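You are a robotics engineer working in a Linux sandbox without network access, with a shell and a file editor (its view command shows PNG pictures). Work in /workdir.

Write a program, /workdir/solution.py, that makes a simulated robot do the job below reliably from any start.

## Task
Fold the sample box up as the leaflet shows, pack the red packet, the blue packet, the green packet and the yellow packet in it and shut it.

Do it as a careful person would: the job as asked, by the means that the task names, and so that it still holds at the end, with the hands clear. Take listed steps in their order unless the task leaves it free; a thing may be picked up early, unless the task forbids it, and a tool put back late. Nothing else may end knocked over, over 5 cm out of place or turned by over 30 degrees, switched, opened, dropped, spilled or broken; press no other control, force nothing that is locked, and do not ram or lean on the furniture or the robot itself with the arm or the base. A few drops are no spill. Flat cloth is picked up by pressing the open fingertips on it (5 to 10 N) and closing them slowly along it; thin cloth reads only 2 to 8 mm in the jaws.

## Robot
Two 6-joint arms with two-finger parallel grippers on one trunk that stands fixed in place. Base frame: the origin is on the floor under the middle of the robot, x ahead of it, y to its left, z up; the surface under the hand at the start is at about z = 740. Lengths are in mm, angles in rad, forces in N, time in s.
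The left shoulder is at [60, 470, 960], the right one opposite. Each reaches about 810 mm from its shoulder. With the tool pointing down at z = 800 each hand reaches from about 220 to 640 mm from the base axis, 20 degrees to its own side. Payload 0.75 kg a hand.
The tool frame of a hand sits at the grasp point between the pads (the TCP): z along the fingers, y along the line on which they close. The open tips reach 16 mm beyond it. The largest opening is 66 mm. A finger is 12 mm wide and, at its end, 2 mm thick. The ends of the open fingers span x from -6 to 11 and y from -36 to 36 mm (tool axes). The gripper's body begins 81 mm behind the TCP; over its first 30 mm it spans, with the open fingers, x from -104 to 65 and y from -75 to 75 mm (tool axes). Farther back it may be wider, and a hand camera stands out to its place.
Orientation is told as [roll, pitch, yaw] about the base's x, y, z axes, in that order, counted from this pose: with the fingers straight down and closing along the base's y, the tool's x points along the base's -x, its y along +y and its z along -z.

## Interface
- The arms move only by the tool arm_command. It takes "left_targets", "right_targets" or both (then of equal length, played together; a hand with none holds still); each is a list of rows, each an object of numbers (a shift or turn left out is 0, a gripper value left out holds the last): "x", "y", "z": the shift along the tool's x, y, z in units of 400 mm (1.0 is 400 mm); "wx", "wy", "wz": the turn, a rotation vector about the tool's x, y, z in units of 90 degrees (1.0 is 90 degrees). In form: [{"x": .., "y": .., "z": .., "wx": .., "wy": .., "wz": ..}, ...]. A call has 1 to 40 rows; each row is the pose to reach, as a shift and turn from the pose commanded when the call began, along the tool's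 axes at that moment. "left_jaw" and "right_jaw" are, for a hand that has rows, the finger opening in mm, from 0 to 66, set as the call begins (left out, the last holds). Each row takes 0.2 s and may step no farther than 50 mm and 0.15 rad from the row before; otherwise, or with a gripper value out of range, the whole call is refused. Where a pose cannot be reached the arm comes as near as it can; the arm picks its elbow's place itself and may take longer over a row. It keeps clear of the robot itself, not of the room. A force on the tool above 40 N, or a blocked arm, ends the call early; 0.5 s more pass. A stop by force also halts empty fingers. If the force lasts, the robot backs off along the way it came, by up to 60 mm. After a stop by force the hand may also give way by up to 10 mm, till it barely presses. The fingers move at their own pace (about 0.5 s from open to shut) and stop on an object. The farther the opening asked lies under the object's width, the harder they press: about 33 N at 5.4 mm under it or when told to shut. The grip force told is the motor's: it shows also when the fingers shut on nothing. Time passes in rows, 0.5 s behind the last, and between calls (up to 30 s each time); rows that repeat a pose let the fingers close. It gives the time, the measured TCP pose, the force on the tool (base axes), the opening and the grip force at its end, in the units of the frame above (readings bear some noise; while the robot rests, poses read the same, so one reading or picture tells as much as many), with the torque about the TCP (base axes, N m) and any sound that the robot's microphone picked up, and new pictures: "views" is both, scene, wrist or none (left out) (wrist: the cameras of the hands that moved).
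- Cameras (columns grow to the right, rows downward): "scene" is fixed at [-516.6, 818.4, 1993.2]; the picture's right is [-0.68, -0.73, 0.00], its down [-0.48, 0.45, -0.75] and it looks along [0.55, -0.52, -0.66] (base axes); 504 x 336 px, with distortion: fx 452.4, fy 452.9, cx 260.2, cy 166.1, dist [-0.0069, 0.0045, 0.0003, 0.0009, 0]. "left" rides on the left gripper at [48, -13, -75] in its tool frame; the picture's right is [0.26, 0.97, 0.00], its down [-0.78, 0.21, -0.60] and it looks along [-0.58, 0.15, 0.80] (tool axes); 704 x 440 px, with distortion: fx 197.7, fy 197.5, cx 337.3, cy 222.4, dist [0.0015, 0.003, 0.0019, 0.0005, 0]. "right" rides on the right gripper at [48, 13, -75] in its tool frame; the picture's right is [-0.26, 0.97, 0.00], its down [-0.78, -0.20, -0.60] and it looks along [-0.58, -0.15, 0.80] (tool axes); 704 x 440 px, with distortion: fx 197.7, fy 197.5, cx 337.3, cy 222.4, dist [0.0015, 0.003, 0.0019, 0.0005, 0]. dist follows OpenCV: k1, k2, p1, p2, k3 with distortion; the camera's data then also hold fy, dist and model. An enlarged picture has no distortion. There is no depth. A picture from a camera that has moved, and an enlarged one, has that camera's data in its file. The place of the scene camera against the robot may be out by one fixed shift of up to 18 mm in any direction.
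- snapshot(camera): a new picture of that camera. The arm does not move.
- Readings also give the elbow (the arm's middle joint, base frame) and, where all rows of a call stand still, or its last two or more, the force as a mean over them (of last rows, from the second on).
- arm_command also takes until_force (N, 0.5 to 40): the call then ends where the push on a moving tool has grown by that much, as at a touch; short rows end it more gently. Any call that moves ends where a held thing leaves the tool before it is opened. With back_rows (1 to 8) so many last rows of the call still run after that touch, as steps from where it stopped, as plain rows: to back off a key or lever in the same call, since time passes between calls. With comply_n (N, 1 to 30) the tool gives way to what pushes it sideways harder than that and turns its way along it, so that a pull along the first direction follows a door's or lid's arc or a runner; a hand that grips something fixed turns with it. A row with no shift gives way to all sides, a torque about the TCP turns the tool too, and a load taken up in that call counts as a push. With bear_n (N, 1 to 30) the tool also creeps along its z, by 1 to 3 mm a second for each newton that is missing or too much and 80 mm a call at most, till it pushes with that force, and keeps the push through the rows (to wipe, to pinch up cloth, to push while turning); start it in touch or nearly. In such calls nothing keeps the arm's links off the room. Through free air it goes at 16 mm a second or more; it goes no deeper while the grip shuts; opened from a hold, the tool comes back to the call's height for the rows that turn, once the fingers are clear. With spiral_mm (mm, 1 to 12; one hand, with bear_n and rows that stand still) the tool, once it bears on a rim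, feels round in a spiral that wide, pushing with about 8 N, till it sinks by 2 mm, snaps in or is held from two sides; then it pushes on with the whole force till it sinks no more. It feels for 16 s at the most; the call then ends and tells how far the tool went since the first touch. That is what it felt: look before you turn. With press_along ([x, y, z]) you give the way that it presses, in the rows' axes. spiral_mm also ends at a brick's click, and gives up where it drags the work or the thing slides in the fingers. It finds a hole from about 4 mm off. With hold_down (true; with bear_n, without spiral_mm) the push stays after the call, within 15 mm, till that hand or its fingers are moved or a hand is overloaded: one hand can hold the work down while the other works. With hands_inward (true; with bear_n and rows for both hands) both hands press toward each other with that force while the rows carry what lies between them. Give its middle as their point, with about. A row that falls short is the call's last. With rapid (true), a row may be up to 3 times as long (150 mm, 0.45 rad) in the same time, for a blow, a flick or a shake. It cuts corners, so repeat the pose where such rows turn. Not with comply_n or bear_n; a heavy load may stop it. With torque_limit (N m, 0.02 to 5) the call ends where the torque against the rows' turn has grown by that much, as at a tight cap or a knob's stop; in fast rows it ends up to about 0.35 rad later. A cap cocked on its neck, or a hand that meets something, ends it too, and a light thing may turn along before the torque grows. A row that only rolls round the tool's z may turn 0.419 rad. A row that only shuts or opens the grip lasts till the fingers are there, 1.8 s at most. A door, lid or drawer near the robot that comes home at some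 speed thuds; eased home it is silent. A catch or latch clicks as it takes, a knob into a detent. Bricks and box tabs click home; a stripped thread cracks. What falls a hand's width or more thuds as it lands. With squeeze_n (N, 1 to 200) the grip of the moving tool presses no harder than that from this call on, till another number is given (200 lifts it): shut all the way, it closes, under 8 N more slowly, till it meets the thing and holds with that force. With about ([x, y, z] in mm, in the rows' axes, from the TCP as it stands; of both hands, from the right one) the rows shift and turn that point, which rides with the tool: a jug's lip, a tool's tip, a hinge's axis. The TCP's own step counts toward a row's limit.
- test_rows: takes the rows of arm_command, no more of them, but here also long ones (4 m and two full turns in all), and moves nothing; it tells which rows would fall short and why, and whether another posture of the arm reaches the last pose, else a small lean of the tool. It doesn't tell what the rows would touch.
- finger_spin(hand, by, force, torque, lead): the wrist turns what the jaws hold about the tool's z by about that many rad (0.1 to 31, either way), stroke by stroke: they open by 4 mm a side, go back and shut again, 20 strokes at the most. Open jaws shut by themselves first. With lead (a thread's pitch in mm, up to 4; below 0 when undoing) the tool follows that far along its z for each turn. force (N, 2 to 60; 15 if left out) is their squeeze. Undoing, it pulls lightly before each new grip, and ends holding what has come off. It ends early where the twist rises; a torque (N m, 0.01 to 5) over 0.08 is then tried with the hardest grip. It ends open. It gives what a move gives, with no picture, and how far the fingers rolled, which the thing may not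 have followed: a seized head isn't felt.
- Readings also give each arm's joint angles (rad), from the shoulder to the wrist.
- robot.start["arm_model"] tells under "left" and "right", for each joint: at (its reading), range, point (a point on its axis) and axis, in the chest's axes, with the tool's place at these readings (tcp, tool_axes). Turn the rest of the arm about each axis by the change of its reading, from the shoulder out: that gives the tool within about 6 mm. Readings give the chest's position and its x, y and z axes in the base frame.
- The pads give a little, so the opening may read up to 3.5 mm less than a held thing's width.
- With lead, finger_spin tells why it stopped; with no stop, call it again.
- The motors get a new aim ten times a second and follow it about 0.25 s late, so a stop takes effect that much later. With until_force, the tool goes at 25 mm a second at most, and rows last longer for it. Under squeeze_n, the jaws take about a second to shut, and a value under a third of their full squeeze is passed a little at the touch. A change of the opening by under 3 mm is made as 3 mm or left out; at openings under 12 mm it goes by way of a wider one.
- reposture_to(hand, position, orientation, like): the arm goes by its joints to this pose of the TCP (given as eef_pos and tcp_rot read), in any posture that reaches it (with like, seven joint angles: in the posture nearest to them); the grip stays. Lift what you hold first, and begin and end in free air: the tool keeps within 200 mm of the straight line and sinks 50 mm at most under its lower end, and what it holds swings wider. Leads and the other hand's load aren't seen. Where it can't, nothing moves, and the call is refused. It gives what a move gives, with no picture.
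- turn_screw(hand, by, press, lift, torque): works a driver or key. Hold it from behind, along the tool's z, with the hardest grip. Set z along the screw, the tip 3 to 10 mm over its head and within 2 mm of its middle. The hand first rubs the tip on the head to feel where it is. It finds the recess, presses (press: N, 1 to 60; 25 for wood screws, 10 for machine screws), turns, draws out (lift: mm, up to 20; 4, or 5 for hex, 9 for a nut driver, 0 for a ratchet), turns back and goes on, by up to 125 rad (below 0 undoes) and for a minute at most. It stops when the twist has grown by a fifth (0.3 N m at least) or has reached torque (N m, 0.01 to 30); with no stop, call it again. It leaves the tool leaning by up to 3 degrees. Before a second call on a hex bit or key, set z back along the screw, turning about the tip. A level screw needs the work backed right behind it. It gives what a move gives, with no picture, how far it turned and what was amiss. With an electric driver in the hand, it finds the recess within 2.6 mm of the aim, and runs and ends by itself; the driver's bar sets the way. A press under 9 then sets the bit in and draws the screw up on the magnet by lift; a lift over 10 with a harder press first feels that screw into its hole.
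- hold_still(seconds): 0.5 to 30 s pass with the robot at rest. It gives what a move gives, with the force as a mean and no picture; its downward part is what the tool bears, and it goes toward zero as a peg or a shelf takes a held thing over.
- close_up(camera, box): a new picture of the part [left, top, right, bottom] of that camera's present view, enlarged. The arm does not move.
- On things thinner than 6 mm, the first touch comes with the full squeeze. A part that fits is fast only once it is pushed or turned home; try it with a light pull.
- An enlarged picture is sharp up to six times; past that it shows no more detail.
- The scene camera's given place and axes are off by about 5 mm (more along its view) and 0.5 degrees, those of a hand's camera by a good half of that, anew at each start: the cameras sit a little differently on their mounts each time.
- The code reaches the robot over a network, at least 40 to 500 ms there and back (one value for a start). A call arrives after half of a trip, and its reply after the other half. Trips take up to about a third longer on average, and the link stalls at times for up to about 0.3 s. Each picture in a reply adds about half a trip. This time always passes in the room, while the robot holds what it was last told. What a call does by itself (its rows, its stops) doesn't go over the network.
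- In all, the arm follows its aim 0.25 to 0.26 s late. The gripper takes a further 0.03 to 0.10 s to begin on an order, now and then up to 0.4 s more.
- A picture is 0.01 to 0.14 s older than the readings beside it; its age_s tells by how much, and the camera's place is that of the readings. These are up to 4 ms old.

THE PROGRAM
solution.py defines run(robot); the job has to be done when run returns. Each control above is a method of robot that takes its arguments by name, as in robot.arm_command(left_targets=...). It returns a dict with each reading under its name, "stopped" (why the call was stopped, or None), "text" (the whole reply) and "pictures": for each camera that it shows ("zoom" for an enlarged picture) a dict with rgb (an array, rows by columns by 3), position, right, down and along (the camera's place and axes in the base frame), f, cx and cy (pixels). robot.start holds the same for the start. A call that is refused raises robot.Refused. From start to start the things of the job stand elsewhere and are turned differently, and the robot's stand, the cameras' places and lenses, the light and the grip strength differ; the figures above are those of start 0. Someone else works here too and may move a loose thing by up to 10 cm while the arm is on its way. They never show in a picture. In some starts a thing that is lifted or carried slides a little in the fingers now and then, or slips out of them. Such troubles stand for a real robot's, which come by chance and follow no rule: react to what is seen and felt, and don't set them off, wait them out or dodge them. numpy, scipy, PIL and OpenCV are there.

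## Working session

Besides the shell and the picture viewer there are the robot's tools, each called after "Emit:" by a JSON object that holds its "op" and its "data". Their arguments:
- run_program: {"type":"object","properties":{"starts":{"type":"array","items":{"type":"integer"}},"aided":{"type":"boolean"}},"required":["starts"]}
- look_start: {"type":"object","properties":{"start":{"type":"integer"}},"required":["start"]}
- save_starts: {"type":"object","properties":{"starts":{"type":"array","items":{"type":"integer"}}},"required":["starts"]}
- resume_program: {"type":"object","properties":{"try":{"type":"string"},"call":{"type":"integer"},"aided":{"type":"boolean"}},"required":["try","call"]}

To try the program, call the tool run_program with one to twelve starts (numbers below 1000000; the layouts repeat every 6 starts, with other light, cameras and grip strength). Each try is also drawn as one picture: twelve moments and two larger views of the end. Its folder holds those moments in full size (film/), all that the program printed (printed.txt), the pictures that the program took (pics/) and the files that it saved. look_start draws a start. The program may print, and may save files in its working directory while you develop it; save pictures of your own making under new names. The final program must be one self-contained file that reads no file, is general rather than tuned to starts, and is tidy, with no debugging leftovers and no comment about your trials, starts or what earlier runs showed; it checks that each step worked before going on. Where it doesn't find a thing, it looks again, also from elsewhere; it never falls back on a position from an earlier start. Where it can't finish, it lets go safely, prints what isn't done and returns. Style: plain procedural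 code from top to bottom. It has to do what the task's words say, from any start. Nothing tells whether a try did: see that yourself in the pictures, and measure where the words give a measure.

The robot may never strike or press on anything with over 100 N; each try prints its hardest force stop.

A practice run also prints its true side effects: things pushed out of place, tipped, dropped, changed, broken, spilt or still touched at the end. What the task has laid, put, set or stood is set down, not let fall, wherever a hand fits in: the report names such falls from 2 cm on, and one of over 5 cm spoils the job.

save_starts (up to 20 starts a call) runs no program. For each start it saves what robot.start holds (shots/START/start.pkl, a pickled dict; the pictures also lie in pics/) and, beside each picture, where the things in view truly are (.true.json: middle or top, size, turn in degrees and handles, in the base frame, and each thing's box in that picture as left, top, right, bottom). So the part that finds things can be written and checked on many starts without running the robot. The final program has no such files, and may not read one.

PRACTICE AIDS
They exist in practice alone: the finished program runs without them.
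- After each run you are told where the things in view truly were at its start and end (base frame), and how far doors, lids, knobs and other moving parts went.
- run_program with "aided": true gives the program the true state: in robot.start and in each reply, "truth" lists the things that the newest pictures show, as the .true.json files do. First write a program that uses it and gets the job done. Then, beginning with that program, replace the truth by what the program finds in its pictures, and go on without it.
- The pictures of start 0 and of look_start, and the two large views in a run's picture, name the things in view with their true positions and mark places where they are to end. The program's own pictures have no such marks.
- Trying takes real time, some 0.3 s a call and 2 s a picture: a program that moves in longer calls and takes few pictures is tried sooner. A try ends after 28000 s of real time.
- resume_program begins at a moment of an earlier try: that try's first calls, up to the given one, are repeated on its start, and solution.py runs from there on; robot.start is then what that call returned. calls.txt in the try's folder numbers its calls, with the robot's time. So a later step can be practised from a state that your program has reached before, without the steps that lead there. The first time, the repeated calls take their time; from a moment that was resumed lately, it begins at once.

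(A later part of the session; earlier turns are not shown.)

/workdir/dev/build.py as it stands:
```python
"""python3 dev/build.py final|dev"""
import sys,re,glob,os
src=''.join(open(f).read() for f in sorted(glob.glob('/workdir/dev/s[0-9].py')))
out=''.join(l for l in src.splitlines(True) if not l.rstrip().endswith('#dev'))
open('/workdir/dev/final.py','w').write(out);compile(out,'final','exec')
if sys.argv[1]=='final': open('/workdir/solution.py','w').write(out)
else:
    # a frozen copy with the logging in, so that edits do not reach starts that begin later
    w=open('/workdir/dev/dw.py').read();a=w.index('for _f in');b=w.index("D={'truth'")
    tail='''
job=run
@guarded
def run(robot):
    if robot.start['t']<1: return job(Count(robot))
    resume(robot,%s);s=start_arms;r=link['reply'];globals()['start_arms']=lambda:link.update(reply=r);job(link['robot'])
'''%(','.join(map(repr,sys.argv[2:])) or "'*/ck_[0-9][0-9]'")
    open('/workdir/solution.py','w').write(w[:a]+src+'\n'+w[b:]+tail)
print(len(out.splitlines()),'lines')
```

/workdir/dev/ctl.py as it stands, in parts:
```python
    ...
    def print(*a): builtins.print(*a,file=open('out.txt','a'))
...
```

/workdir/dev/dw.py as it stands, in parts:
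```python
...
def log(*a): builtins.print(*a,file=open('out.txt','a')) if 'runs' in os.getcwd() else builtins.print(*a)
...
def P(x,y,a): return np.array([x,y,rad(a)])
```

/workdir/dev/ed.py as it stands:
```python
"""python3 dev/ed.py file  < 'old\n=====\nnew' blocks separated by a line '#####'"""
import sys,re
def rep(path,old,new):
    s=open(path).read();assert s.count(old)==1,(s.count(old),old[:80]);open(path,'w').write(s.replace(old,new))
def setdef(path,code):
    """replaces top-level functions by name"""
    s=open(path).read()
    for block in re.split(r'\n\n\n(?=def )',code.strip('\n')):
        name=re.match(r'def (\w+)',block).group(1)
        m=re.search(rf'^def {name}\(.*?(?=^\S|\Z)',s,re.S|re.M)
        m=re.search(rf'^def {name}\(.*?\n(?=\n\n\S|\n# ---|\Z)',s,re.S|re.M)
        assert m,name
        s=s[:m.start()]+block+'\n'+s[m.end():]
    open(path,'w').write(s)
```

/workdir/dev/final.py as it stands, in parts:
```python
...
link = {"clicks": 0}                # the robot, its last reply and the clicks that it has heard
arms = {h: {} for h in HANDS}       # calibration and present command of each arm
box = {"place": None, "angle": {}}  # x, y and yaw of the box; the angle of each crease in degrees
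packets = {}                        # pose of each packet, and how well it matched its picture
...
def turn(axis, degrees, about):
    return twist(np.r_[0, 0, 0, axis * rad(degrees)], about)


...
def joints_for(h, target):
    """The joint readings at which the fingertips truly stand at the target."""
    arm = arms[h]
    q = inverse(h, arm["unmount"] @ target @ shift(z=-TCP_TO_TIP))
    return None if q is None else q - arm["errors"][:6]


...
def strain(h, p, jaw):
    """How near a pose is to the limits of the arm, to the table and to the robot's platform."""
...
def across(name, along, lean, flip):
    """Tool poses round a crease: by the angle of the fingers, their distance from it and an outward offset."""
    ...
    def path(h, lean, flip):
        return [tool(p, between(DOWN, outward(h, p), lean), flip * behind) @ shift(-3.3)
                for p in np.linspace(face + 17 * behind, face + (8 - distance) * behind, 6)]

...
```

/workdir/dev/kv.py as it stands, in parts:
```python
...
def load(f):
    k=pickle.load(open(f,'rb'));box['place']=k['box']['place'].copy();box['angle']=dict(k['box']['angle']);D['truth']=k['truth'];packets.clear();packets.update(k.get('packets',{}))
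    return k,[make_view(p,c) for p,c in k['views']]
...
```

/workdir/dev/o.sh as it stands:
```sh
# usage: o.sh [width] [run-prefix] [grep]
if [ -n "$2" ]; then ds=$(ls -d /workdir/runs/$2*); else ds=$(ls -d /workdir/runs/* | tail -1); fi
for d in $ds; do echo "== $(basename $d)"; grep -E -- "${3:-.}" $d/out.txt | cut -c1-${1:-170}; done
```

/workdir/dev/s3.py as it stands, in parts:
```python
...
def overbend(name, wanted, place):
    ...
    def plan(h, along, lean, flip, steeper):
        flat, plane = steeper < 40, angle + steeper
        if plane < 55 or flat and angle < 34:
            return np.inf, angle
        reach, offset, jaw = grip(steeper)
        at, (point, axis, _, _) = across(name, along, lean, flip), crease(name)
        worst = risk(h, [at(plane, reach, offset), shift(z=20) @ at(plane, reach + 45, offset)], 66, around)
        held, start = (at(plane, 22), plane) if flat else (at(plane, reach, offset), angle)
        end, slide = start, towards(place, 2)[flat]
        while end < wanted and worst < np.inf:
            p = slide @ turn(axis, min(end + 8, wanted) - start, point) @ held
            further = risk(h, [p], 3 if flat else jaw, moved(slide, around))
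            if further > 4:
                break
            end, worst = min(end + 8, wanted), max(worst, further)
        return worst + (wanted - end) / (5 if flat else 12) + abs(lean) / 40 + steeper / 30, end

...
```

View /workdir/dev/m.png

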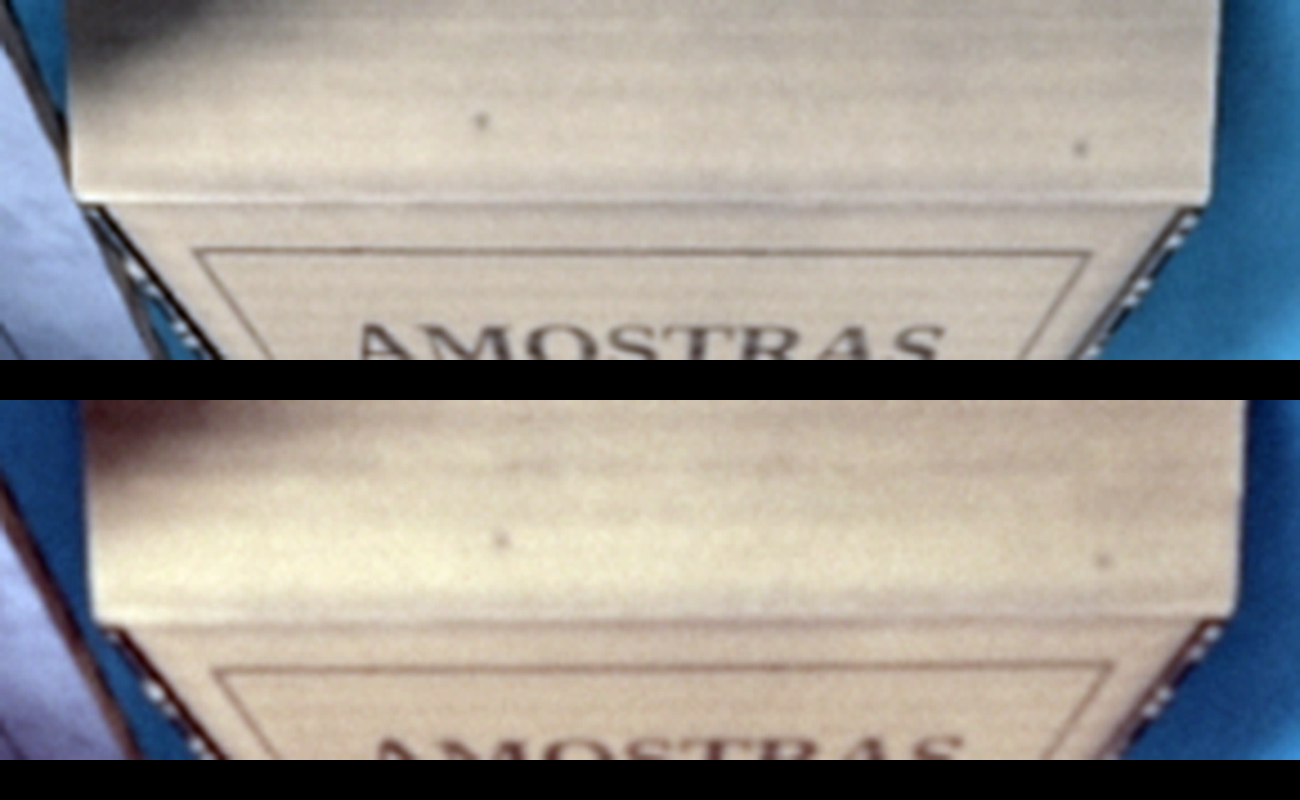

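```bash
cd /workdir && python3 - <<'E'
import glob,re,pickle
for d in sorted(glob.glob('runs/0[89]*')+glob.glob('runs/100*')):
    try: t=open(d+'/out.txt').read()
    except: continue
    if 'DONE' not in t or 'NOT DONE' in t: continue
    ks=sorted(glob.glob(d+'/k*.pkl'))
    if not ks: continue
    k=pickle.load(open(ks[-1],'rb'));T=k['truth'];n=int(ks[-1][-8:-4])
    print(d[5:],' '.join(f"{a}={T['sample box '+b]['now']:.1f}({n-T['sample box '+b]['call']})" for a,b in (('back','back wall'),('lid','lid'),('tuck','lid flap'),('nbe','left back ear'),('fbe','right back ear'),('top','wall top'),('inner','inner wall'),('front','front wall')) if 'sample box '+b in T))
E
```

```text
080_start31 back=88.0(0) lid=92.7(0) tuck=87.1(0) nbe=89.5(0) fbe=89.5(0) top=94.0(0) inner=85.2(2) front=89.5(2)
080_start32 back=87.4(0) lid=91.3(0) tuck=88.1(0) nbe=89.4(0) fbe=89.4(0) top=85.5(0) inner=93.6(2) front=89.4(2)
080_start33 back=87.4(0) lid=91.7(0) tuck=87.8(0) nbe=84.1(49) fbe=89.4(0) top=87.0(0) inner=92.2(0) front=89.4(2)
081_start34 back=87.4(0) lid=91.8(0) tuck=87.8(0) nbe=89.4(0) fbe=89.4(0) top=79.8(0) inner=99.2(0) front=89.5(2)
081_start35 back=87.4(0) lid=91.9(0) tuck=87.7(0) nbe=89.4(0) fbe=89.4(0) top=80.1(0) inner=98.9(0) front=89.5(2)
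081_start36 back=88.7(0) lid=93.5(0) tuck=86.5(0) nbe=89.5(0) fbe=82.6(30) top=78.2(0) inner=100.8(0) front=89.6(0)
081_start38 back=87.4(0) lid=91.5(0) tuck=88.0(0) nbe=89.4(0) fbe=89.4(0) top=80.6(0) inner=98.5(0) front=89.5(2)
081_start40 back=87.2(0) lid=89.5(0) tuck=89.5(0) nbe=89.4(0) fbe=89.4(0) top=80.8(0) inner=98.3(2) front=89.5(2)
081_start41 back=87.4(0) lid=91.5(0) tuck=88.0(0) nbe=89.4(0) fbe=89.4(0) top=80.0(0) inner=99.0(0) front=89.5(2)
082_start43 back=87.4(0) lid=91.3(0) tuck=88.1(0) nbe=89.4(0) fbe=89.4(0) top=93.9(0) inner=85.2(2) front=89.5(2)
082_start45 back=87.4(0) lid=91.4(0) tuck=88.1(0) nbe=89.4(0) fbe=89.4(0) top=89.6(0) inner=89.6(2) front=89.4(2)
088_start46 back=87.4(0) lid=91.9(0) tuck=87.6(0) nbe=89.4(0) fbe=89.4(0) top=88.3(0) inner=90.8(2) front=89.4(2)
089_start42 back=87.4(0) lid=91.5(0) tuck=88.0(0) nbe=89.4(0) fbe=89.4(0) top=86.7(0) inner=92.4(0) front=89.4(2)
090_start48 back=87.3(0) lid=90.2(0) tuck=89.0(0) nbe=89.4(0) fbe=89.4(0) top=87.4(0) inner=91.8(2) front=89.4(2)
090_start50 back=87.3(0) lid=91.2(0) tuck=88.2(0) nbe=89.4(0) fbe=89.4(0) top=89.2(0) inner=90.0(0) front=89.4(0)
090_start51 back=87.4(0) lid=91.9(0) tuck=87.7(0) nbe=89.4(0) fbe=89.4(0) top=89.3(0) inner=89.9(2) front=89.4(2)
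090_start52 back=87.4(0) lid=91.4(0) tuck=88.1(0) nbe=89.4(0) fbe=89.4(0) top=85.9(0) inner=93.3(2) front=89.4(2)
090_start53 back=87.3(0) lid=91.2(0) tuck=88.2(0) nbe=89.4(0) fbe=83.0(26) top=86.8(0) inner=92.4(0) front=89.4(0)
100_start54 back=87.3(0) lid=91.2(0) tuck=88.2(0) nbe=89.4(0) fbe=89.4(0) top=90.8(0) inner=88.4(0) front=89.4(2)
100_start55 back=87.3(0) lid=91.2(0) tuck=88.2(0) nbe=89.4(0) fbe=89.4(0) top=88.5(0) inner=90.7(0) front=89.4(2)
100_start56 back=87.4(0) lid=91.5(0) tuck=88.0(0) nbe=89.4(0) fbe=89.4(0) top=89.3(0) inner=89.9(0) front=89.4(2)
100_start58 back=88.6(0) lid=91.9(0) tuck=88.0(0) nbe=89.5(0) fbe=89.5(0) top=86.5(0) inner=92.6(0) front=89.4(2)
100_start59 back=87.3(0) lid=91.2(0) tuck=88.2(0) nbe=89.4(0) fbe=89.4(0) top=86.6(0) inner=92.6(0) front=89.4(2)
```

```bash
cd /workdir && tail -4 runs/103_start65/calls.txt && cat > solution.py <<'E'
exec(open('/workdir/dev/dw.py').read())
from PIL import Image
@guarded
def run(robot):
    r=robot.snapshot(camera='left')
    for t in r.get('truth',[]): log(t['name'],t.get('centre'),t.get('now'))
    z=robot.close_up(camera='left',box=[190,0,350,100])
    Image.fromarray(z['pictures']['zoom']['rgb']).save('corner.png')
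    for cam in ('scene','right'):
        r=robot.snapshot(camera=cam)
        for t in r.get('truth',[]):
            if 'ear' in t['name'] or 'back' in t['name']: log(cam,t['name'],t.get('centre'),t.get('now'))
E
```

```text
734 1897.0 s snapshot
735 1903.0 s arm_command
736 1903.2 s snapshot
737 1908.6 s arm_command
```

Emit:
{"op": "resume_program", "data": {"try": "103_start65", "call": 736, "aided": true}}

```text
start 65: the program ran to its end; ended at 1905 s after 4 calls; force stops 0; side effects: none; picture: runs/104_start65/film.png
truly, at the start (base frame, mm): sample box middle [434.0, 31.0, 741.0], turned 5.0 degrees; red packet middle [390.0, -234.0, 753.0], turned 2.0 degrees; sample box inside top [434.0, 33.0, 743.0], turned 5.0 degrees; blue packet middle [394.0, -327.0, 753.0], turned -23.0 degrees; green packet middle [520.0, -279.0, 753.0], turned 6.0 degrees; yellow packet middle [525.0, -378.0, 753.0], turned 19.0 degrees; sample box left side middle [308.0, 20.0, 741.0], turned to 0.0 degrees (shut 90.0, open 0.0); sample box left back ear middle [298.0, 126.0, 741.0], turned to 0.0 degrees (shut 90.0, open 0.0); sample box left front ear middle [317.0, -87.0, 741.0], turned to -0.0 degrees (shut 90.0, open 0.0); sample box back wall middle [424.0, 138.0, 741.0], turned to -0.0 degrees (shut 90.0, open 0.0); sample box front wall middle [443.0, -75.0, 741.0], turned to -0.0 degrees (shut 90.0, open 0.0); sample box inner wall middle [448.0, -131.0, 741.0], turned to -0.0 degrees (shut 90.0, open 0.0); sample box left lid wing middle [299.0, 232.0, 741.0], turned to 0.0 degrees (shut 90.0, open 0.0); sample box wall top middle [446.0, -103.0, 741.0], turned to -0.0 degrees (shut 90.0, open 0.0); sample box lid middle [415.0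, 239.0, 741.0], turned to 0.0 degrees (shut 90.0, open 0.0); sample box right side middle [560.0, 43.0, 741.0], turned to 0.0 degrees (shut 90.0, open 0.0)
truly, at the end (base frame, mm): sample box inside top [403.0, -15.0, 743.0], turned 15.0 degrees; sample box back wall middle [383.0, 62.0, 767.0], turned to 90.0 degrees (shut 90.0, open 0.0); sample box lid middle [402.0, -12.0, 788.0], turned to 92.4 degrees (shut 90.0, open 0.0); sample box left lid wing middle [308.0, -39.0, 769.0], turned to 87.9 degrees (shut 90.0, open 0.0); sample box right side middle [502.0, 9.0, 767.0], turned to 89.5 degrees (shut 90.0, open 0.0); sample box left side middle [305.0, -43.0, 767.0], turned to 89.5 degrees (shut 90.0, open 0.0); sample box wall top middle [423.0, -93.0, 792.0], turned to 85.1 degrees (shut 90.0, open 0.0); sample box inner wall middle [422.0, -89.0, 768.0], turned to 94.1 degrees (shut 90.0, open 0.0); sample box front wall middle [424.0, -96.0, 767.0], turned to 89.4 degrees (shut 90.0, open 0.0); leaflet middle [747.0, 8.0, 873.0], turned -90.0 degrees
truly, parts that move: sample box left side turns from 90 (shut) to 0 (open) degrees: 0 at the start, 0 to 137.3 on the way, 89.5 at the end; sample box left back ear turns from 90 (shut) to 0 (open) degrees: 0 at the start, -4.1 to 143.1 on the way, 89.6 at the end; sample box left front ear turns from 90 (shut) to 0 (open) degrees: -0 at the start, -4 to 146.7 on the way, 89.6 at the end; sample box back wall turns from 90 (shut) to 0 (open) degrees: -0 at the start, -1.4 to 90.1 on the way, 90 at the end; sample box front wall turns from 90 (shut) to 0 (open) degrees: -0 at the start, -3.7 to 90.6 on the way, 89.4 at the end; sample box inner wall turns from 90 (shut) to 0 (open) degrees: -0 at the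 start, -0 to 109.2 on the way, 94.1 at the end; sample box left lid wing turns from 90 (shut) to 0 (open) degrees: 0 at the start, 0 to 141.6 on the way, 87.9 at the end; sample box wall top turns from 90 (shut) to 0 (open) degrees: -0 at the start, -0.3 to 98.4 on the way, 85.1 at the end
```

```bash
cd /workdir && sh dev/o.sh 200
```

```text
== 104_start65
sample box [403.0, -17.0, 741.0] None
red packet [435.0, 27.0, 756.0] None
sample box inside None None
blue packet [350.0, 4.0, 756.0] None
green packet [450.0, -29.0, 756.0] None
yellow packet [365.0, -53.0, 756.0] None
sample box back wall [383.0, 62.0, 767.0] 90.0
sample box right back ear [455.0, 78.0, 767.0] 89.6
sample box left back ear [312.0, 40.0, 767.0] 89.6
sample box lid [402.0, -12.0, 788.0] 92.4
sample box right lid wing [497.0, 11.0, 769.0] 87.9
sample box left lid wing [308.0, -39.0, 769.0] 87.9
sample box right side [502.0, 9.0, 767.0] 89.5
sample box left side [305.0, -43.0, 767.0] 89.5
sample box wall top [423.0, -93.0, 792.0] 85.1
sample box lid flap [422.0, -86.0, 764.0] 87.8
scene sample box back wall [383.0, 62.0, 767.0] 90.0
scene sample box right back ear [455.0, 78.0, 767.0] 89.6
scene sample box right front ear [493.0, -74.0, 767.0] 89.6
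right sample box back wall [383.0, 62.0, 767.0] 90.0
```

```bash
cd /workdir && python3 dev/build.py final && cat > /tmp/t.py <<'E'
exec(open('/workdir/dev/dw.py').read())
a,b,p,d,r=pickle.load(open('/workdir/runs/103_start61/ck_10.pkl','rb'));arms.update(a);box.update(b);packets.update(p);link['reply']=r
box['place']=P(472,3,15);box['angle']['tuck']=58
at=across('tuck',-60,-12,-1)
for a in range(58,146,4):
    q=joints_for('left',at(a,22)); print(a,np.round(q,2).tolist(),round(strain('left',at(a,22),3),2))
E
python3 /tmp/t.py
```

```text
1743 lines
58 [0.24, 0.4, 2.29, 1.13, 0.68, 2.62] 0.0
62 [0.28, 0.38, 2.27, 1.01, 0.66, 2.78] 0.0
66 [0.32, 0.38, 2.24, 0.88, 0.65, 2.96] 0.51
70 [0.36, 0.37, 2.2, 0.74, 0.66, -3.16] inf
74 [0.4, 0.38, 2.17, 0.62, 0.68, -3.0] inf
78 [0.43, 0.39, 2.12, 0.51, 0.72, -2.85] 0.0
82 [0.47, 0.4, 2.08, 0.41, 0.76, -2.72] 0.0
86 [0.5, 0.42, 2.04, 0.32, 0.81, -2.61] 0.0
90 [0.53, 0.44, 1.99, 0.25, 0.87, -2.51] 0.0
94 [0.56, 0.47, 1.94, 0.19, 0.94, -2.43] 0.0
98 [0.59, 0.5, 1.88, 0.13, 1.01, -2.36] 0.0
102 [0.61, 0.54, 1.83, 0.09, 1.08, -2.29] 0.0
106 [0.64, 0.58, 1.77, 0.05, 1.15, -2.24] 0.0
110 [0.66, 0.62, 1.71, 0.02, 1.22, -2.19] 0.0
114 [0.68, 0.66, 1.66, -0.01, 1.3, -2.15] 0.0
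118 [0.7, 0.7, 1.59, -0.04, 1.37, -2.12] 0.0
122 [0.71, 0.75, 1.53, -0.06, 1.45, -2.09] 0.0
126 [0.73, 0.8, 1.47, -0.08, 1.53, -2.06] 0.0
130 [0.74, 0.85, 1.4, -0.1, 1.6, -2.04] 0.0
134 [0.76, 0.91, 1.34, -0.12, 1.68, -2.02] 0.0
138 [0.77, 0.96, 1.27, -0.14, 1.76, -2.0] 0.0
142 [0.78, 1.02, 1.2, -0.16, 1.84, -1.98] 0.0
```

```bash
cd /workdir && cat dev/s2.py
```

```text
# ---------------------------------------------------------------- the box

HALF = 1.5  # half the thickness of the card


def mirrored(outline):
    return [(-x, y) for x, y in outline[::-1]]


def symmetric(half):
    return half + mirrored(half)


# name: (parent, point on the crease, direction of the crease, outline), all on the flat blank
PANELS = {
    "floor": (None, (0, 0), (1, 0), symmetric([(101.5, -81.5), (101.5, 81.5)])),
    "front": ("floor", (0, -81.5), (-1, 0), symmetric([(103, -131.5), (103, -81.5)])),
    "top": ("front", (0, -131.5), (-1, 0), symmetric([(99, -138), (99, -131.5)])),
    "inner": ("top", (0, -138), (-1, 0), symmetric([(96, -187.5), (98.7, -138)])),
    "back": ("floor", (0, 81.5), (1, 0), symmetric([(101.5, 81.5), (101.5, 132)])),
    "lid": ("back", (0, 132), (1, 0), symmetric([(97, 132), (97, 284.5)])),
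    "tuck": ("lid", (0, 284.5), (1, 0), symmetric([(91.7, 284.5), (80.3, 326)])),
}
for sign, end, flip in ((-1, "near", mirrored), (1, "far", list)):
    PANELS[f"{end} side"] = ("floor", (sign * 101.5, 0), (0, -sign),
                             flip([(101.5, -79), (151.7, -79), (151.7, 79), (101.5, 79)]))
    PANELS[f"{end} front ear"] = (f"{end} side", (0, -78.5), (-1, 0), flip(
        [(104.7, -139), (139.5, -139), (149.5, -119.3), (149.5, -78.5), (104.7, -78.5)]))
    PANELS[f"{end} back ear"] = (f"{end} side", (0, 78.5), (1, 0), flip(
        [(104.7, 78.5), (149.5, 78.5), (149.5, 115.8), (139.3, 135.5), (104.7, 135.5)]))
    PANELS[f"{end} wing"] = ("lid", (sign * 97, 0), (0, -sign), flip(
        [(97, 138), (105.7, 139.7), (113.3, 144.7), (122, 154.4), (131.2, 168.3), (139, 184.2), (139, 261.3),
         (97, 277.8)]))
    PANELS[f"{end} tab"] = ("inner", (0, -187.5), (-1, 0), flip(
        [(40, -190.7), (72, -190.7), (72, -187.5), (40, -187.5)]))
NAMES = list(PANELS)
CREASES = [n for n in NAMES[1:] if "tab" not in n]


def with_children(name):
    return [name] + [c for n in NAMES if PANELS[n][0] == name for c in with_children(n)]


def rim(name, spacing):
    """Points along the outline of a panel, with the direction of the outline at each."""
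    corners = np.array(PANELS[name][3], float)
    points = []
    for a, b in zip(corners, np.roll(corners, -1, 0)):
        count = max(1, int(norm(b - a) / spacing))
        points += [np.r_[a + (b - a) * (i + 0.5) / count, (b - a) / norm(b - a)] for i in range(count)]
    return np.array(points)


def on_panel(name, points):
    corners = np.array(PANELS[name][3], float)
    edges = np.roll(corners, -1, 0) - corners
    return (((points[:, None] - corners) * edges[:, ::-1] * (1, -1)).sum(-1) < 0).all(1)


def box_frame(place=None):
    x, y, yaw = box["place"] if place is None else place
    return pose(rz(yaw), (x, y, TABLE + HALF))


def in_box(x, y, z=HALF):
    return moved(box_frame(), (x, y, z))


def panel_frames(angles=None, place=None):
    """For each panel, the motion from the flat blank to the table, with some crease angles replaced."""
    angle = {**box["angle"], **(angles or {})}
    frames = {"floor": box_frame(place)}
    for name in NAMES[1:]:
        parent, point, (ax, ay), _ = PANELS[name]
        a, point = rad(angle.get(name, 0)), np.r_[point, 0]
        r = rx(ax * a) if ax else ry(ay * a)
        frames[name] = frames[parent] @ pose(r, point - r @ point)
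    return frames


def crease(name, along=0, frames=None):
    """A point on a crease, its direction, and the outward and inward directions of the parent panel."""
    parent, point, direction, _ = PANELS[name]
    frame = (frames or panel_frames())[parent]
    axis, up = frame[:3, :2] @ direction, frame[:3, 2]
    return moved(frame, np.r_[point + along * np.abs(direction), 0]), axis, np.cross(up, axis), up


RIM = np.vstack([np.column_stack([rim(n, 4), np.full(len(rim(n, 4)), i)]) for i, n in enumerate(NAMES)])
SLABS = {n: np.array([(x, y, z) for x, y in PANELS[n][3] for z in (-HALF, HALF)]) for n in NAMES}
CARRIES = np.array([[n in with_children(c) for c in CREASES] for n in NAMES])
PACKET = np.array([76, 47, 26.0])
PACKET_CORNERS = np.array(list(itertools.product((-0.5, 0.5), (-0.5, 0.5), (0, 1)))) * PACKET


def obstacles(but=()):
    """Points on everything that stands up from the table."""
    frames = panel_frames()
    points = np.vstack([moved(frames[n], np.vstack([np.c_[rim(n, 25)[:, :2], np.zeros(len(rim(n, 25)))], SLABS[n]]))
                        for n in NAMES if n not in but] + [moved(p["pose"], PACKET_CORNERS) for p in packets.values()])
    return points[points[:, 2] > TABLE + 8]


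# ---------------------------------------------------------------- seeing

def picture_pose(picture):
    axes = np.column_stack([picture["right"], picture["down"], picture["along"]])
    return pose(Rotation.from_matrix(axes).as_matrix(), picture["position"])


def make_view(picture, camera):
    """A picture with its camera pose and its colours, balanced on the teal cloth of the table."""
    rgb = cv2.GaussianBlur(picture["rgb"].astype(np.float32), (0, 0), 0.8) + 4
    red, green, blue = np.moveaxis(rgb, 2, 0)
    warm, sandy, lit = np.log(red / green), np.log(green / blue), rgb.max(2) > 28
    cloth = (warm < -0.18) & (np.abs(sandy) < 0.25) & lit
    if cloth.mean() > 0.03:
        warm, sandy = warm - np.median(warm[cloth]) - 0.32, sandy - np.median(sandy[cloth]) + 0.05
    card = (warm > 0.12) & (sandy > 0.21) & lit
    cloth = (warm < -0.08) & (np.abs(sandy - 0.05) < 0.24) & lit
    # The rim of the table has the colour of card, so only what lies within the bounds of the cloth counts.
    bounds, broad = np.zeros(lit.shape, np.uint8), cv2.morphologyEx(cloth.astype(np.uint8), cv2.MORPH_OPEN, np.ones((4, 4)))
    if broad.any():
        cv2.fillConvexPoly(bounds, cv2.convexHull(cv2.findNonZero(broad)), 1)
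    masks = {"red": (warm > 0.8) & (sandy < 0.22), "blue": (warm < -0.12) & (sandy < -0.24),
             "green": (warm < -0.3) & (sandy > 0.25), "yellow": (warm < 0.45) & (sandy > 0.95)}
    return {"picture": picture, "camera": camera, "contrast": red - green,
            "tone": (card.astype(np.float32) - cloth) * bounds, **{c: mask & lit for c, mask in masks.items()}}


def take_view(name):
    picture = call("snapshot", camera=name)["pictures"][name]
    camera = camera_pose(name, joints(name), arms[name]["errors"]) if name in HANDS else picture_pose(picture)
    return make_view(picture, camera)


def project(view, points):
    """Pixels of points, and the points in the camera's frame."""
    p, camera = view["picture"], view["camera"]
    local = (points - camera[:3, 3]) @ camera[:3, :3]
    x, y = (np.clip(local[..., i] / np.maximum(local[..., 2], 1), -20, 20) for i in (0, 1))
    k1, k2, p1, p2, k3 = p.get("dist", np.zeros(5))
    r = np.minimum(x * x + y * y, 6)
    gain = 1 + r * (k1 + r * (k2 + r * k3))
    x, y = x * gain + 2 * p1 * x * y + p2 * (r + 2 * x * x), y * gain + p1 * (r + 2 * y * y) + 2 * p2 * x * y
    return np.stack([p["cx"] + p["f"] * x, p["cy"] + p.get("fy", p["f"]) * y], -1), local


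def sample(image, pixels, smooth=False):
    """Values of an image at pixels; zero outside it."""
    if smooth:
        return cv2.remap(image, pixels.astype(np.float32), None, cv2.INTER_LINEAR, borderMode=cv2.BORDER_REPLICATE)
    u, v = np.moveaxis(np.rint(pixels).astype(int), -1, 0)
    rows, columns = image.shape
    return image[v % rows, u % columns] * ((u >= 0) & (u < columns) & (v >= 0) & (v < rows))


def render(view, frames, names=NAMES, mask=None):
    """The mask of the pixels that the panels cover."""
    mask = np.zeros(view["tone"].shape, np.uint8) if mask is None else mask.copy()
    for name in names:
        corners = SLABS[name]
        halves = (corners + np.roll(corners, 2, 0)) / 2
        pixels, local = project(view, moved(frames[name], np.vstack([corners, halves])))
        if (local[:, 2] > 5).sum() > 3:
            cv2.fillConvexPoly(mask, cv2.convexHull(np.int32(pixels[local[:, 2] > 5] * 16)), 1, shift=4)
    return mask


def silhouette(view, frames):
    """Points on the outline of the box as a camera sees it: panel, position, pixel and outward direction."""
    panel = RIM[:, 4].astype(int)
    m = np.array([frames[n] for n in NAMES])[panel]
    middle = np.einsum("nij,nj->ni", m[:, :3, :2], RIM[:, :2]) + m[:, :3, 3]
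    along, face = np.einsum("nij,nj->ni", m[:, :3, :2], RIM[:, 2:4]), m[:, :3, 2]
    pixel = project(view, middle)[0]
    out = (project(view, middle + along)[0] - pixel)[:, ::-1] * (1, -1)
    out /= norm(out, axis=1, keepdims=True) + 1e-9

    def outwards(direction):
        return np.sign(((project(view, middle + direction)[0] - pixel) * out).sum(1))[:, None]

    out *= outwards(np.cross(along, face))
    points = middle + face * HALF * outwards(face)
    pixel, local = project(view, points)
    keep = (local[:, 2] > 25) & (pixel > 4).all(1) & (pixel < np.array(view["tone"].shape[::-1]) - 5).all(1)
    keep &= sample(render(view, frames), pixel + 2.2 * out) == 0
    return panel[keep], points[keep], pixel[keep], out[keep]


def match_edges(view, frames, reach):
    """For each outline point, the nearest place within reach where card gives way to cloth."""
    panel, points, pixel, out = silhouette(view, frames)
    if not len(panel):
        return panel, points, pixel, out
    offsets = np.arange(-reach - 3, reach + 4.0)
    lines = pixel[:, None] + offsets[:, None] * out[:, None]
    profile, tone = sample(view["contrast"], lines, smooth=True), sample(view["tone"], lines)
    slope = profile[:, :-2] - profile[:, 2:]
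    before, here, after = slope[:, 1:-3], slope[:, 2:-2], slope[:, 3:-1]
    edge = (here >= before) & (here > after) & (here > 0.4 * (profile[:, :-6] - profile[:, 6:]))
    edge &= (tone[:, :-6] > 0) & (tone[:, 6:] < 0)
    at = np.arange(len(panel)), np.where(edge, np.abs(offsets[3:-3]), np.inf).argmin(1)
    fraction = 0.5 * (before - after)[at] / np.minimum((before - 2 * here + after)[at], -1e-6)
    found, seen = edge.any(1), pixel + (offsets[3:-3][at[1]] + fraction)[:, None] * out
    return panel[found], points[found], seen[found], out[found]


def fit(views, reaches, place_spread, angle_spread, camera_spread):
    """Adjusts the box and the cameras until the outline meets the edges in the pictures.

    The spreads tell how far each may be off. Returns the information matrix and the misses in pixels.
    """
    shared = 3 + len(CREASES)
    spread = np.r_[place_spread, place_spread, place_spread / 150, rad([angle_spread.get(n, 0) for n in CREASES]),
                   np.tile(np.repeat(camera_spread, 3), len(views))] + 1e-6
    change, prior = np.zeros(len(spread)), np.diag(spread ** -2.0)
    for reach in reaches:
        frames = panel_frames()
        pivots, axes = np.array([crease(n, 0, frames)[:2] for n in CREASES]).transpose(1, 0, 2)
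        slopes, misses = [], []
        for i, view in enumerate(views):
            panel, points, seen, out = match_edges(view, frames, reach)
            pixel, local = project(view, points)
            camera, depth = view["camera"], local[:, 2:]
            pull = np.c_[out, -(out * local[:, :2]).sum(1, keepdims=True) / depth] @ camera[:3, :3].T
            pull *= view["picture"]["f"] / depth
            j = np.zeros((len(points), len(spread)))
            j[:, :2], j[:, 2] = pull[:, :2], np.cross(points - frames["floor"][:3, 3], pull)[:, 2]
            j[:, 3:shared] = (np.cross(axes, points[:, None] - pivots) * pull[:, None]).sum(-1) * CARRIES[panel]
            j[:, shared + 6 * i:shared + 6 * i + 6] = -np.c_[pull, np.cross(points - camera[:3, 3], pull)]
            slopes.append(j)
            misses.append(((pixel - seen) * out).sum(1))
        j, miss, step = np.vstack(slopes), np.concatenate(misses), np.zeros(len(spread))
        for narrowing in (3, 4.5, 6, 7.5):
            scale = max(reach / narrowing, 0.5)
            weight = 1 / (1 + ((miss + j @ step) / scale) ** 2) ** 2 / scale ** 2
            information = j.T @ (j * weight[:, None]) + prior
            step = -np.linalg.solve(information, j.T @ (weight * miss) + prior @ change)
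        change += step
        box["place"] = box["place"] + step[:3]
        for name, d in zip(CREASES, np.degrees(step[3:shared])):
            box["angle"][name] = box["angle"].get(name, 0) + d
        for view, d in zip(views, step[shared:].reshape(-1, 6)):
            view["camera"] = twist(d, view["camera"][:3, 3]) @ view["camera"]
    return information, np.abs(miss + j @ step)


def mismatch(views):
    """The share of the visible outline that has cloth inside it or card outside it."""
    good = bad = 0
    for view in views:
        frames = panel_frames()
        _, points, pixel, out = silhouette(view, frames)
        margin = (2 + 3 * view["picture"]["f"] / project(view, points)[1][:, 2:]) * out
        inside, outside = sample(view["tone"], pixel - margin), sample(view["tone"], pixel + margin)
        clear = sample(cv2.dilate(render(view, frames), np.ones((3, 3))), pixel + margin) == 0
        good += (clear & (inside > 0) & (outside < 0)).sum()
        bad += (clear & (inside == outside) & (inside != 0)).sum()
    return (bad + 1) / (good + bad + 1)


def search_place(views, reach, step, yaw_reach, yaw_step, loose=()):
    """Tries a grid of places for the one that has card inside the panels and cloth around them."""
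    frames, swung = panel_frames(), [c for n in loose for c in with_children(n)]
    rims = {n: rim(n, 22) for n in CREASES + ["floor"] if n not in swung and n != "top"}
    inside, outside = (np.vstack([moved(frames[n], np.c_[r[:, :2] + d * r[:, :1:-1] * (-1, 1), 0 * r[:, 0]])
                                  for n, r in rims.items()]) for d in (4, -6))
    probes = []
    for view in views:
        covered = sum(render(view, panel_frames({n: a for n in loose})) for a in (0, 45, 90))
        clear = outside[sample(covered, project(view, outside)[0]) == 0]
        probes.append((view, np.vstack([inside, clear]), np.r_[np.ones(len(inside)), -np.ones(len(clear))]))
    offsets = np.array([(x, y, 0.0) for x, y in itertools.product(range(-reach, reach + 1, step), repeat=2)])
    best = (-np.inf, None)
    for degrees in range(-yaw_reach, yaw_reach + 1, yaw_step):
        spin = turn(-DOWN, degrees, frames["floor"][:3, 3])
        score = sum(sample(view["tone"], project(view, moved(spin, points) + offsets[:, None])[0]) @ wanted
                    for view, points, wanted in probes) - norm(offsets, axis=1) / 40 - abs(degrees) / 60
        if score.max() > best[0]:
            best = (score.max(), offsets[score.argmax()] + (0, 0, rad(degrees)))
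    box["place"] = box["place"] + best[1]


def search_angles(views, names):
    """Tries all angles of some creases for those whose outline covers card and spares cloth."""
    swung, now = {c for n in names for c in with_children(n)}, np.array([box["angle"].get(n, 0) for n in names])
    # The other panels are drawn a little too large, as their blurred fringe would pass for more card.
    still = [cv2.dilate(render(v, panel_frames(), set(NAMES) - swung), np.ones((5, 5))) for v in views]

    def score(angles):
        frames = panel_frames(dict(zip(names, angles)))
        covered = sum(v["tone"][render(v, frames, swung, mask) > 0].sum() for v, mask in zip(views, still))
        return covered - np.abs(angles - now).sum() / 2

    best = now
    for grid in ((range(0, 121, 12), 0), (range(-12, 13, 3), 1)):
        best = max([best] + [grid[1] * best + a for a in itertools.product(grid[0], repeat=len(names))], key=score)
    box["angle"].update(zip(names, best))


def refit(views, loose=()):
    """Finds the box anew, where the named creases may have turned by any amount."""
    search_place(views, 24, 4, 6, 2, loose)
    search_angles(views, loose)
    fit(views, (8, 5), 6, {n: 5 for n in loose}, (0.1, 0.0003))
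    search_angles(views, loose)
    fit(views, (5, 4, 3, 2), 3, {n: 4 if n in loose else 0.4 for n in CREASES}, (0.15, 0.0004))


def camera_at(h, position, target):
    """The pose that puts a hand's camera at a position, with the target in the part not hidden by the fingers."""
    sight = target - position
    p = tool(position, sight, np.cross(sight, DOWN))
    return p @ pose(ry(rad(7)) @ rz(rad(-15 * MIRROR[h]))) @ shift(-48, -13 * MIRROR[h], 91)


def post(h):
    """The pose from which a hand looks along the box, out of the other hand's way."""
    stand, target = ((0, 395), (0, 190)) if h == "left" else ((0, -255), (0, -50))
    away = np.maximum(in_box(*stand)[:2] - SHOULDER[h][:2], (240, -np.inf))
    position = SHOULDER[h][:2] + away * min(1, 490 / norm(away))
    return camera_at(h, np.r_[position, TABLE + 375], in_box(*target))


def park(h):
    if norm(diff(aim(h), post(h)) * np.repeat([1, 300], 3)) > 40:
        travel(h, post(h), jaw=6)


def park_all(hands=HANDS):
    for h in sorted(hands, key=lambda h: aim(h)[2, 3]):
        park(h)


def look(*loose, hands=HANDS):
    """Takes the hands to their posts and finds the box, where the named creases may have turned."""
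    park_all(hands)
    views = [take_view(h) for h in hands]
    keep(views, loose)  #dev
    refit(views, loose)
    if mismatch(views) > 0.15:
        log("  search wide", mismatch(views))  #dev
        search_place(views, 144, 12, 42, 6, loose)
        refit(views, loose)
    compare("look", mismatch(views))  #dev
    return views


def calibrate_view(h):
    """Sights the flat blank and solves for the errors of the arm from all its sightings so far."""
    arm, view = arms[h], take_view(h)
    keep([view], ("cal", h, joints(h)))  #dev
    information, miss = fit([view], (30, 30, 20, 12, 8, 5, 3, 2)[2 * (len(arm["sightings"]) > 2):], 0, {}, (12, 0.07))
    if (miss < 1).sum() < 60 or (miss < 1).mean() < 0.8:
        log("cal BAD", h, len(miss), (miss < 1).sum())  #dev
        return
    cov = 9 * inv(information)[-6:, -6:] + np.diag(np.repeat([0.2, 0.001], 3)) ** 2
    arm["sightings"].append((joints(h), view["camera"], np.linalg.cholesky(inv(cov)).T))

    def misses(x):
        return np.concatenate([weight @ diff(camera_pose(h, q, x * CALIBRATION_SPREAD), camera)
                               for q, camera, weight in arm["sightings"]])

    x = arm["errors"] / CALIBRATION_SPREAD
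    for tolerance in (1e9, 1e9, 30, 30):
        r = misses(x)
        j = np.column_stack([(misses(x + e * 1e-3) - r) / 1e-3 for e in np.eye(18)])
        weight = np.repeat(1 / (1 + (r.reshape(-1, 6) ** 2).sum(1) / tolerance), 6)
        x = x - np.linalg.solve(j.T @ (j * weight[:, None]) + np.eye(18), j.T @ (weight * r) + x)
    arm["errors"] = x * CALIBRATION_SPREAD
    arm["unmount"] = inv(twist(arm["errors"][12:], BENCH))
    arm["chi"] = (misses(x).reshape(-1, 6) ** 2).sum(1)  #dev


def outward(h, point):
    away = (point - SHOULDER[h]) * (1, 1, 0)
    return away / norm(away)


def calibrate():
    """Learns where the fingertips and cameras truly are, with the flat blank as the ruler."""
    spots = (((-70, 60, 150), 5, 0, 0), ((-110, 120, 90), 25, 0.3, -60), ((-20, 90, 110), 15, -0.3, 50),
             ((20, 0, 130), 40, 0, -30), ((-100, -20, 100), 10, 0.25, -85), ((-60, 50, 70), 35, -0.25, 25))
    for h in HANDS:
        s, arms[h]["sightings"] = -MIRROR[h], []
        park(h)
        calibrate_view(h)
        for (x, y, z), lean, sideways, roll in spots:
            point = moved(box_frame(), (x, s * y - 40 * (s < 0), z))
            away, closing = outward(h, point), rz(box["place"][2] + rad(s * roll))[:, 1]
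            for more in range(0, 60, 5):
                target = tool(point, between(DOWN, away, lean + more) + s * sideways * np.cross(away, DOWN), closing)
                q = joints_for(h, target)
                if q is not None and q[2] > 0.65:
                    travel(h, target)
                    calibrate_view(h)
                    break
        park(h)
        calibrate_view(h)
        log("cal", h, arms[h]["chi"], arms[h]["errors"][:6] * 1000, arms[h]["errors"][6:9], arms[h]["errors"][12:15])  #dev
        if len(arms[h]["sightings"]) < 4:
            raise RuntimeError("the blank could not be seen well enough")
    # The blank was first placed by the scene camera; what both arms agree on is that camera's error.
    common = twist(-np.mean([arms[h]["errors"][12:] for h in HANDS], 0) * (1, 1, 0, 0, 0, 1), BENCH)
    for arm in arms.values():
        mount = common @ twist(arm["errors"][12:], BENCH)
        arm["errors"][12:], arm["unmount"] = diff(mount @ shift(*BENCH), shift(*BENCH)), inv(mount)
    frame = common @ box_frame()
    box["place"] = np.r_[frame[:2, 3], np.arctan2(frame[1, 0], frame[0, 0])]


def find_blank():
    """Finds the flat blank anywhere on the table, and calibrates the arms on it."""
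    box["place"] = np.array([420.0, 0, 0])
    views = [take_view(h) for h in HANDS]
    for h, y in (("right", -400), ("left", 400)):
        travel(h, tool((300, y, 1000), DOWN, (0, 1, 0)), jaw=66)
    scene = take_view("scene")
    search_place([scene] + views, 340, 20, 70, 7)
    search_place([scene], 36, 6, 9, 3)
    fit([scene], (6, 4, 3, 2), 10, {}, (0, 0))
    compare("blank", mismatch([scene]))  #dev
    calibrate()
    look()


def packet_faces(band):
    """The coloured faces of a packet, each with its outward direction: the band on top and the walls of the tray."""
    x, y, z = PACKET * (0.5, 0.5, 1)
    faces = [([(-x, -band, z), (x, -band, z), (x, band, z), (-x, band, z)], (0, 0, 1))]
    for s in (-1, 1):
        faces += [([(s * x, -y, 0), (s * x, y, 0), (s * x, y, z), (s * x, -y, z)], (s, 0, 0)),
                  ([(-x, s * y, 0), (x, s * y, 0), (x, s * y, 19), (-x, s * y, 19)], (0, s, 0))]
    return [np.array(part, float) for part in zip(*faces)]


def match_packet(view, patch, middle):
    """The pose of a packet near a point that covers a patch of pixels best, and the overlap, from 0 to 1."""
    left, top, columns, rows = cv2.boundingRect(patch) + np.array([-40, -40, 80, 80])
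    patch = np.pad(patch, 40)[top + 40:top + 40 + rows, left + 40:left + 40 + columns]

    def place(x):
        return pose(rz(x[2] / 40), (x[0], x[1], TABLE + 1))

    def overlap(x):
        eye, drawn = moved(inv(place(x)), view["camera"][:3, 3]), np.zeros_like(patch)
        shown = corners[((eye - corners[:, 0]) * normals).sum(1) > 0]
        for pixels in project(view, moved(place(x), shown))[0] - (left, top):
            cv2.fillConvexPoly(drawn, np.int32(pixels * 16), 1, shift=4)
        return (drawn & patch).sum() / (drawn | patch).sum()

    fits = []
    for corners, normals in (packet_faces(12), packet_faces(23)):  # right way up, or upside down
        x = max((np.r_[middle[:2], 40 * rad(a)] for a in range(0, 180, 15)), key=overlap)
        for step in (8, 8, 8, 4, 4, 4, 2, 2, 2, 1, 1, 1, 0.5, 0.5):
            for axis in np.eye(3):
                x = max((x, x + step * axis, x - step * axis), key=overlap)
        fits.append({"pose": place(x), "match": overlap(x)})
    return max(fits, key=lambda f: f["match"])


def find_packet(colour, view):
    """The packet that fits a patch of a colour on the table best, or None."""
    picture, camera = view["picture"], view["camera"]
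    count, labels = cv2.connectedComponents(cv2.dilate(view[colour].astype(np.uint8), np.ones((7, 7))))
    fits = []
    for label in range(1, count):
        patch = ((labels == label) & view[colour]).astype(np.uint8)
        centre = np.argwhere(patch).mean(0)[::-1]
        ray = camera[:3, :3] @ np.r_[(centre - (picture["cx"], picture["cy"])) / picture["f"], 1]
        depth = (TABLE + 22 - camera[2, 3]) / ray[2]
        middle, scale = camera[:3, 3] + depth * ray, depth / picture["f"]
        if depth > 0 and patch.sum() * scale ** 2 > 250 and norm((middle - BENCH)[:2] * (1.4, 1)) < 600:
            lettering = np.ones((int(3 / scale) * 2 + 1,) * 2)
            fits.append(match_packet(view, cv2.morphologyEx(patch, cv2.MORPH_CLOSE, lettering), middle))
    return max(fits, key=lambda f: f["match"], default=None)
```

```bash
cd /workdir && python3 - <<'E'
import sys; sys.path.insert(0,'dev')
from ed import rep
rep('dev/s3.py','''            p = slide @ turn(axis, min(end + 8, wanted) - start, point) @ held
''','''            p = slide @ turn(axis, min(end + 4, wanted) - start, point) @ held
''')
rep('dev/s3.py','''            end, worst = min(end + 8, wanted), max(worst, further)
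''','''            end, worst = min(end + 4, wanted), max(worst, further)
''')
E
for d in runs/0[6789]* runs/10[03]*; do n=$(sed -n '/STEP 12/,/STEP 13/p' $d/out.txt 2>/dev/null | grep -c "choose move_packet"); [ "$n" -gt 0 ] && echo "$(basename $d) moves $n surveys $(sed -n '/STEP 12/,/STEP 13/p' $d/out.txt | grep -c survey) stops $(sed -n '/STEP 12/,/STEP 13/p' $d/out.txt | grep -c STOP) grips $(sed -n '/STEP 12/,/STEP 13/p' $d/out.txt | grep -c '  grip')"; done | column -c 200
```

```text
bash: column: command not found
```

```bash
cd /workdir && python3 - <<'E'
import glob,re
for d in sorted(glob.glob('runs/0[6789]*')+glob.glob('runs/10[03]*')):
    try: t=open(d+'/out.txt').read()
    except: continue
    m=re.search(r'STEP 12.*?(STEP 13|\Z)',t,re.S)
    if not m: continue
    s=m.group(0)
    print(d[5:],'m',s.count('choose move_packet'),'s',s.count('survey'),'x',s.count('STOP'),'g',s.count('  grip'),end=' | ')
E
```

```text
066_start17 m 5 s 6 x 0 g 5 | 070_start21 m 6 s 5 x 0 g 4 | 071_start24 m 4 s 4 x 0 g 4 | 071_start26 m 4 s 4 x 0 g 4 | 071_start28 m 4 s 4 x 0 g 4 | 080_start31 m 7 s 8 x 0 g 5 | 080_start32 m 4 s 4 x 0 g 4 | 080_start33 m 4 s 4 x 0 g 4 | 081_start34 m 4 s 4 x 0 g 4 | 081_start35 m 4 s 4 x 0 g 4 | 081_start36 m 4 s 4 x 0 g 4 | 081_start38 m 4 s 4 x 0 g 4 | 081_start40 m 4 s 5 x 0 g 4 | 081_start41 m 4 s 4 x 0 g 4 | 082_start42 m 4 s 4 x 0 g 4 | 082_start43 m 4 s 4 x 0 g 4 | 082_start45 m 5 s 4 x 0 g 4 | 085_start42 m 4 s 4 x 0 g 4 | 085_start46 m 4 s 4 x 0 g 4 | 090_start48 m 4 s 4 x 0 g 4 | 090_start50 m 4 s 4 x 0 g 4 | 090_start51 m 4 s 5 x 0 g 4 | 090_start52 m 4 s 4 x 0 g 4 | 090_start53 m 4 s 4 x 0 g 4 | 100_start54 m 5 s 6 x 1 g 5 | 100_start55 m 4 s 4 x 0 g 4 | 100_start56 m 4 s 4 x 0 g 4 | 100_start57 m 5 s 5 x 0 g 5 | 100_start58 m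 4 s 4 x 0 g 4 | 100_start59 m 4 s 4 x 0 g 4 | 103_start60 m 4 s 5 x 0 g 4 | 103_start61 m 4 s 5 x 0 g 4 | 103_start62 m 4 s 4 x 0 g 4 | 103_start63 m 4 s 4 x 0 g 4 | 103_start64 m 4 s 4 x 0 g 4 | 103_start65 m 4 s 5 x 0 g 4 | 
```

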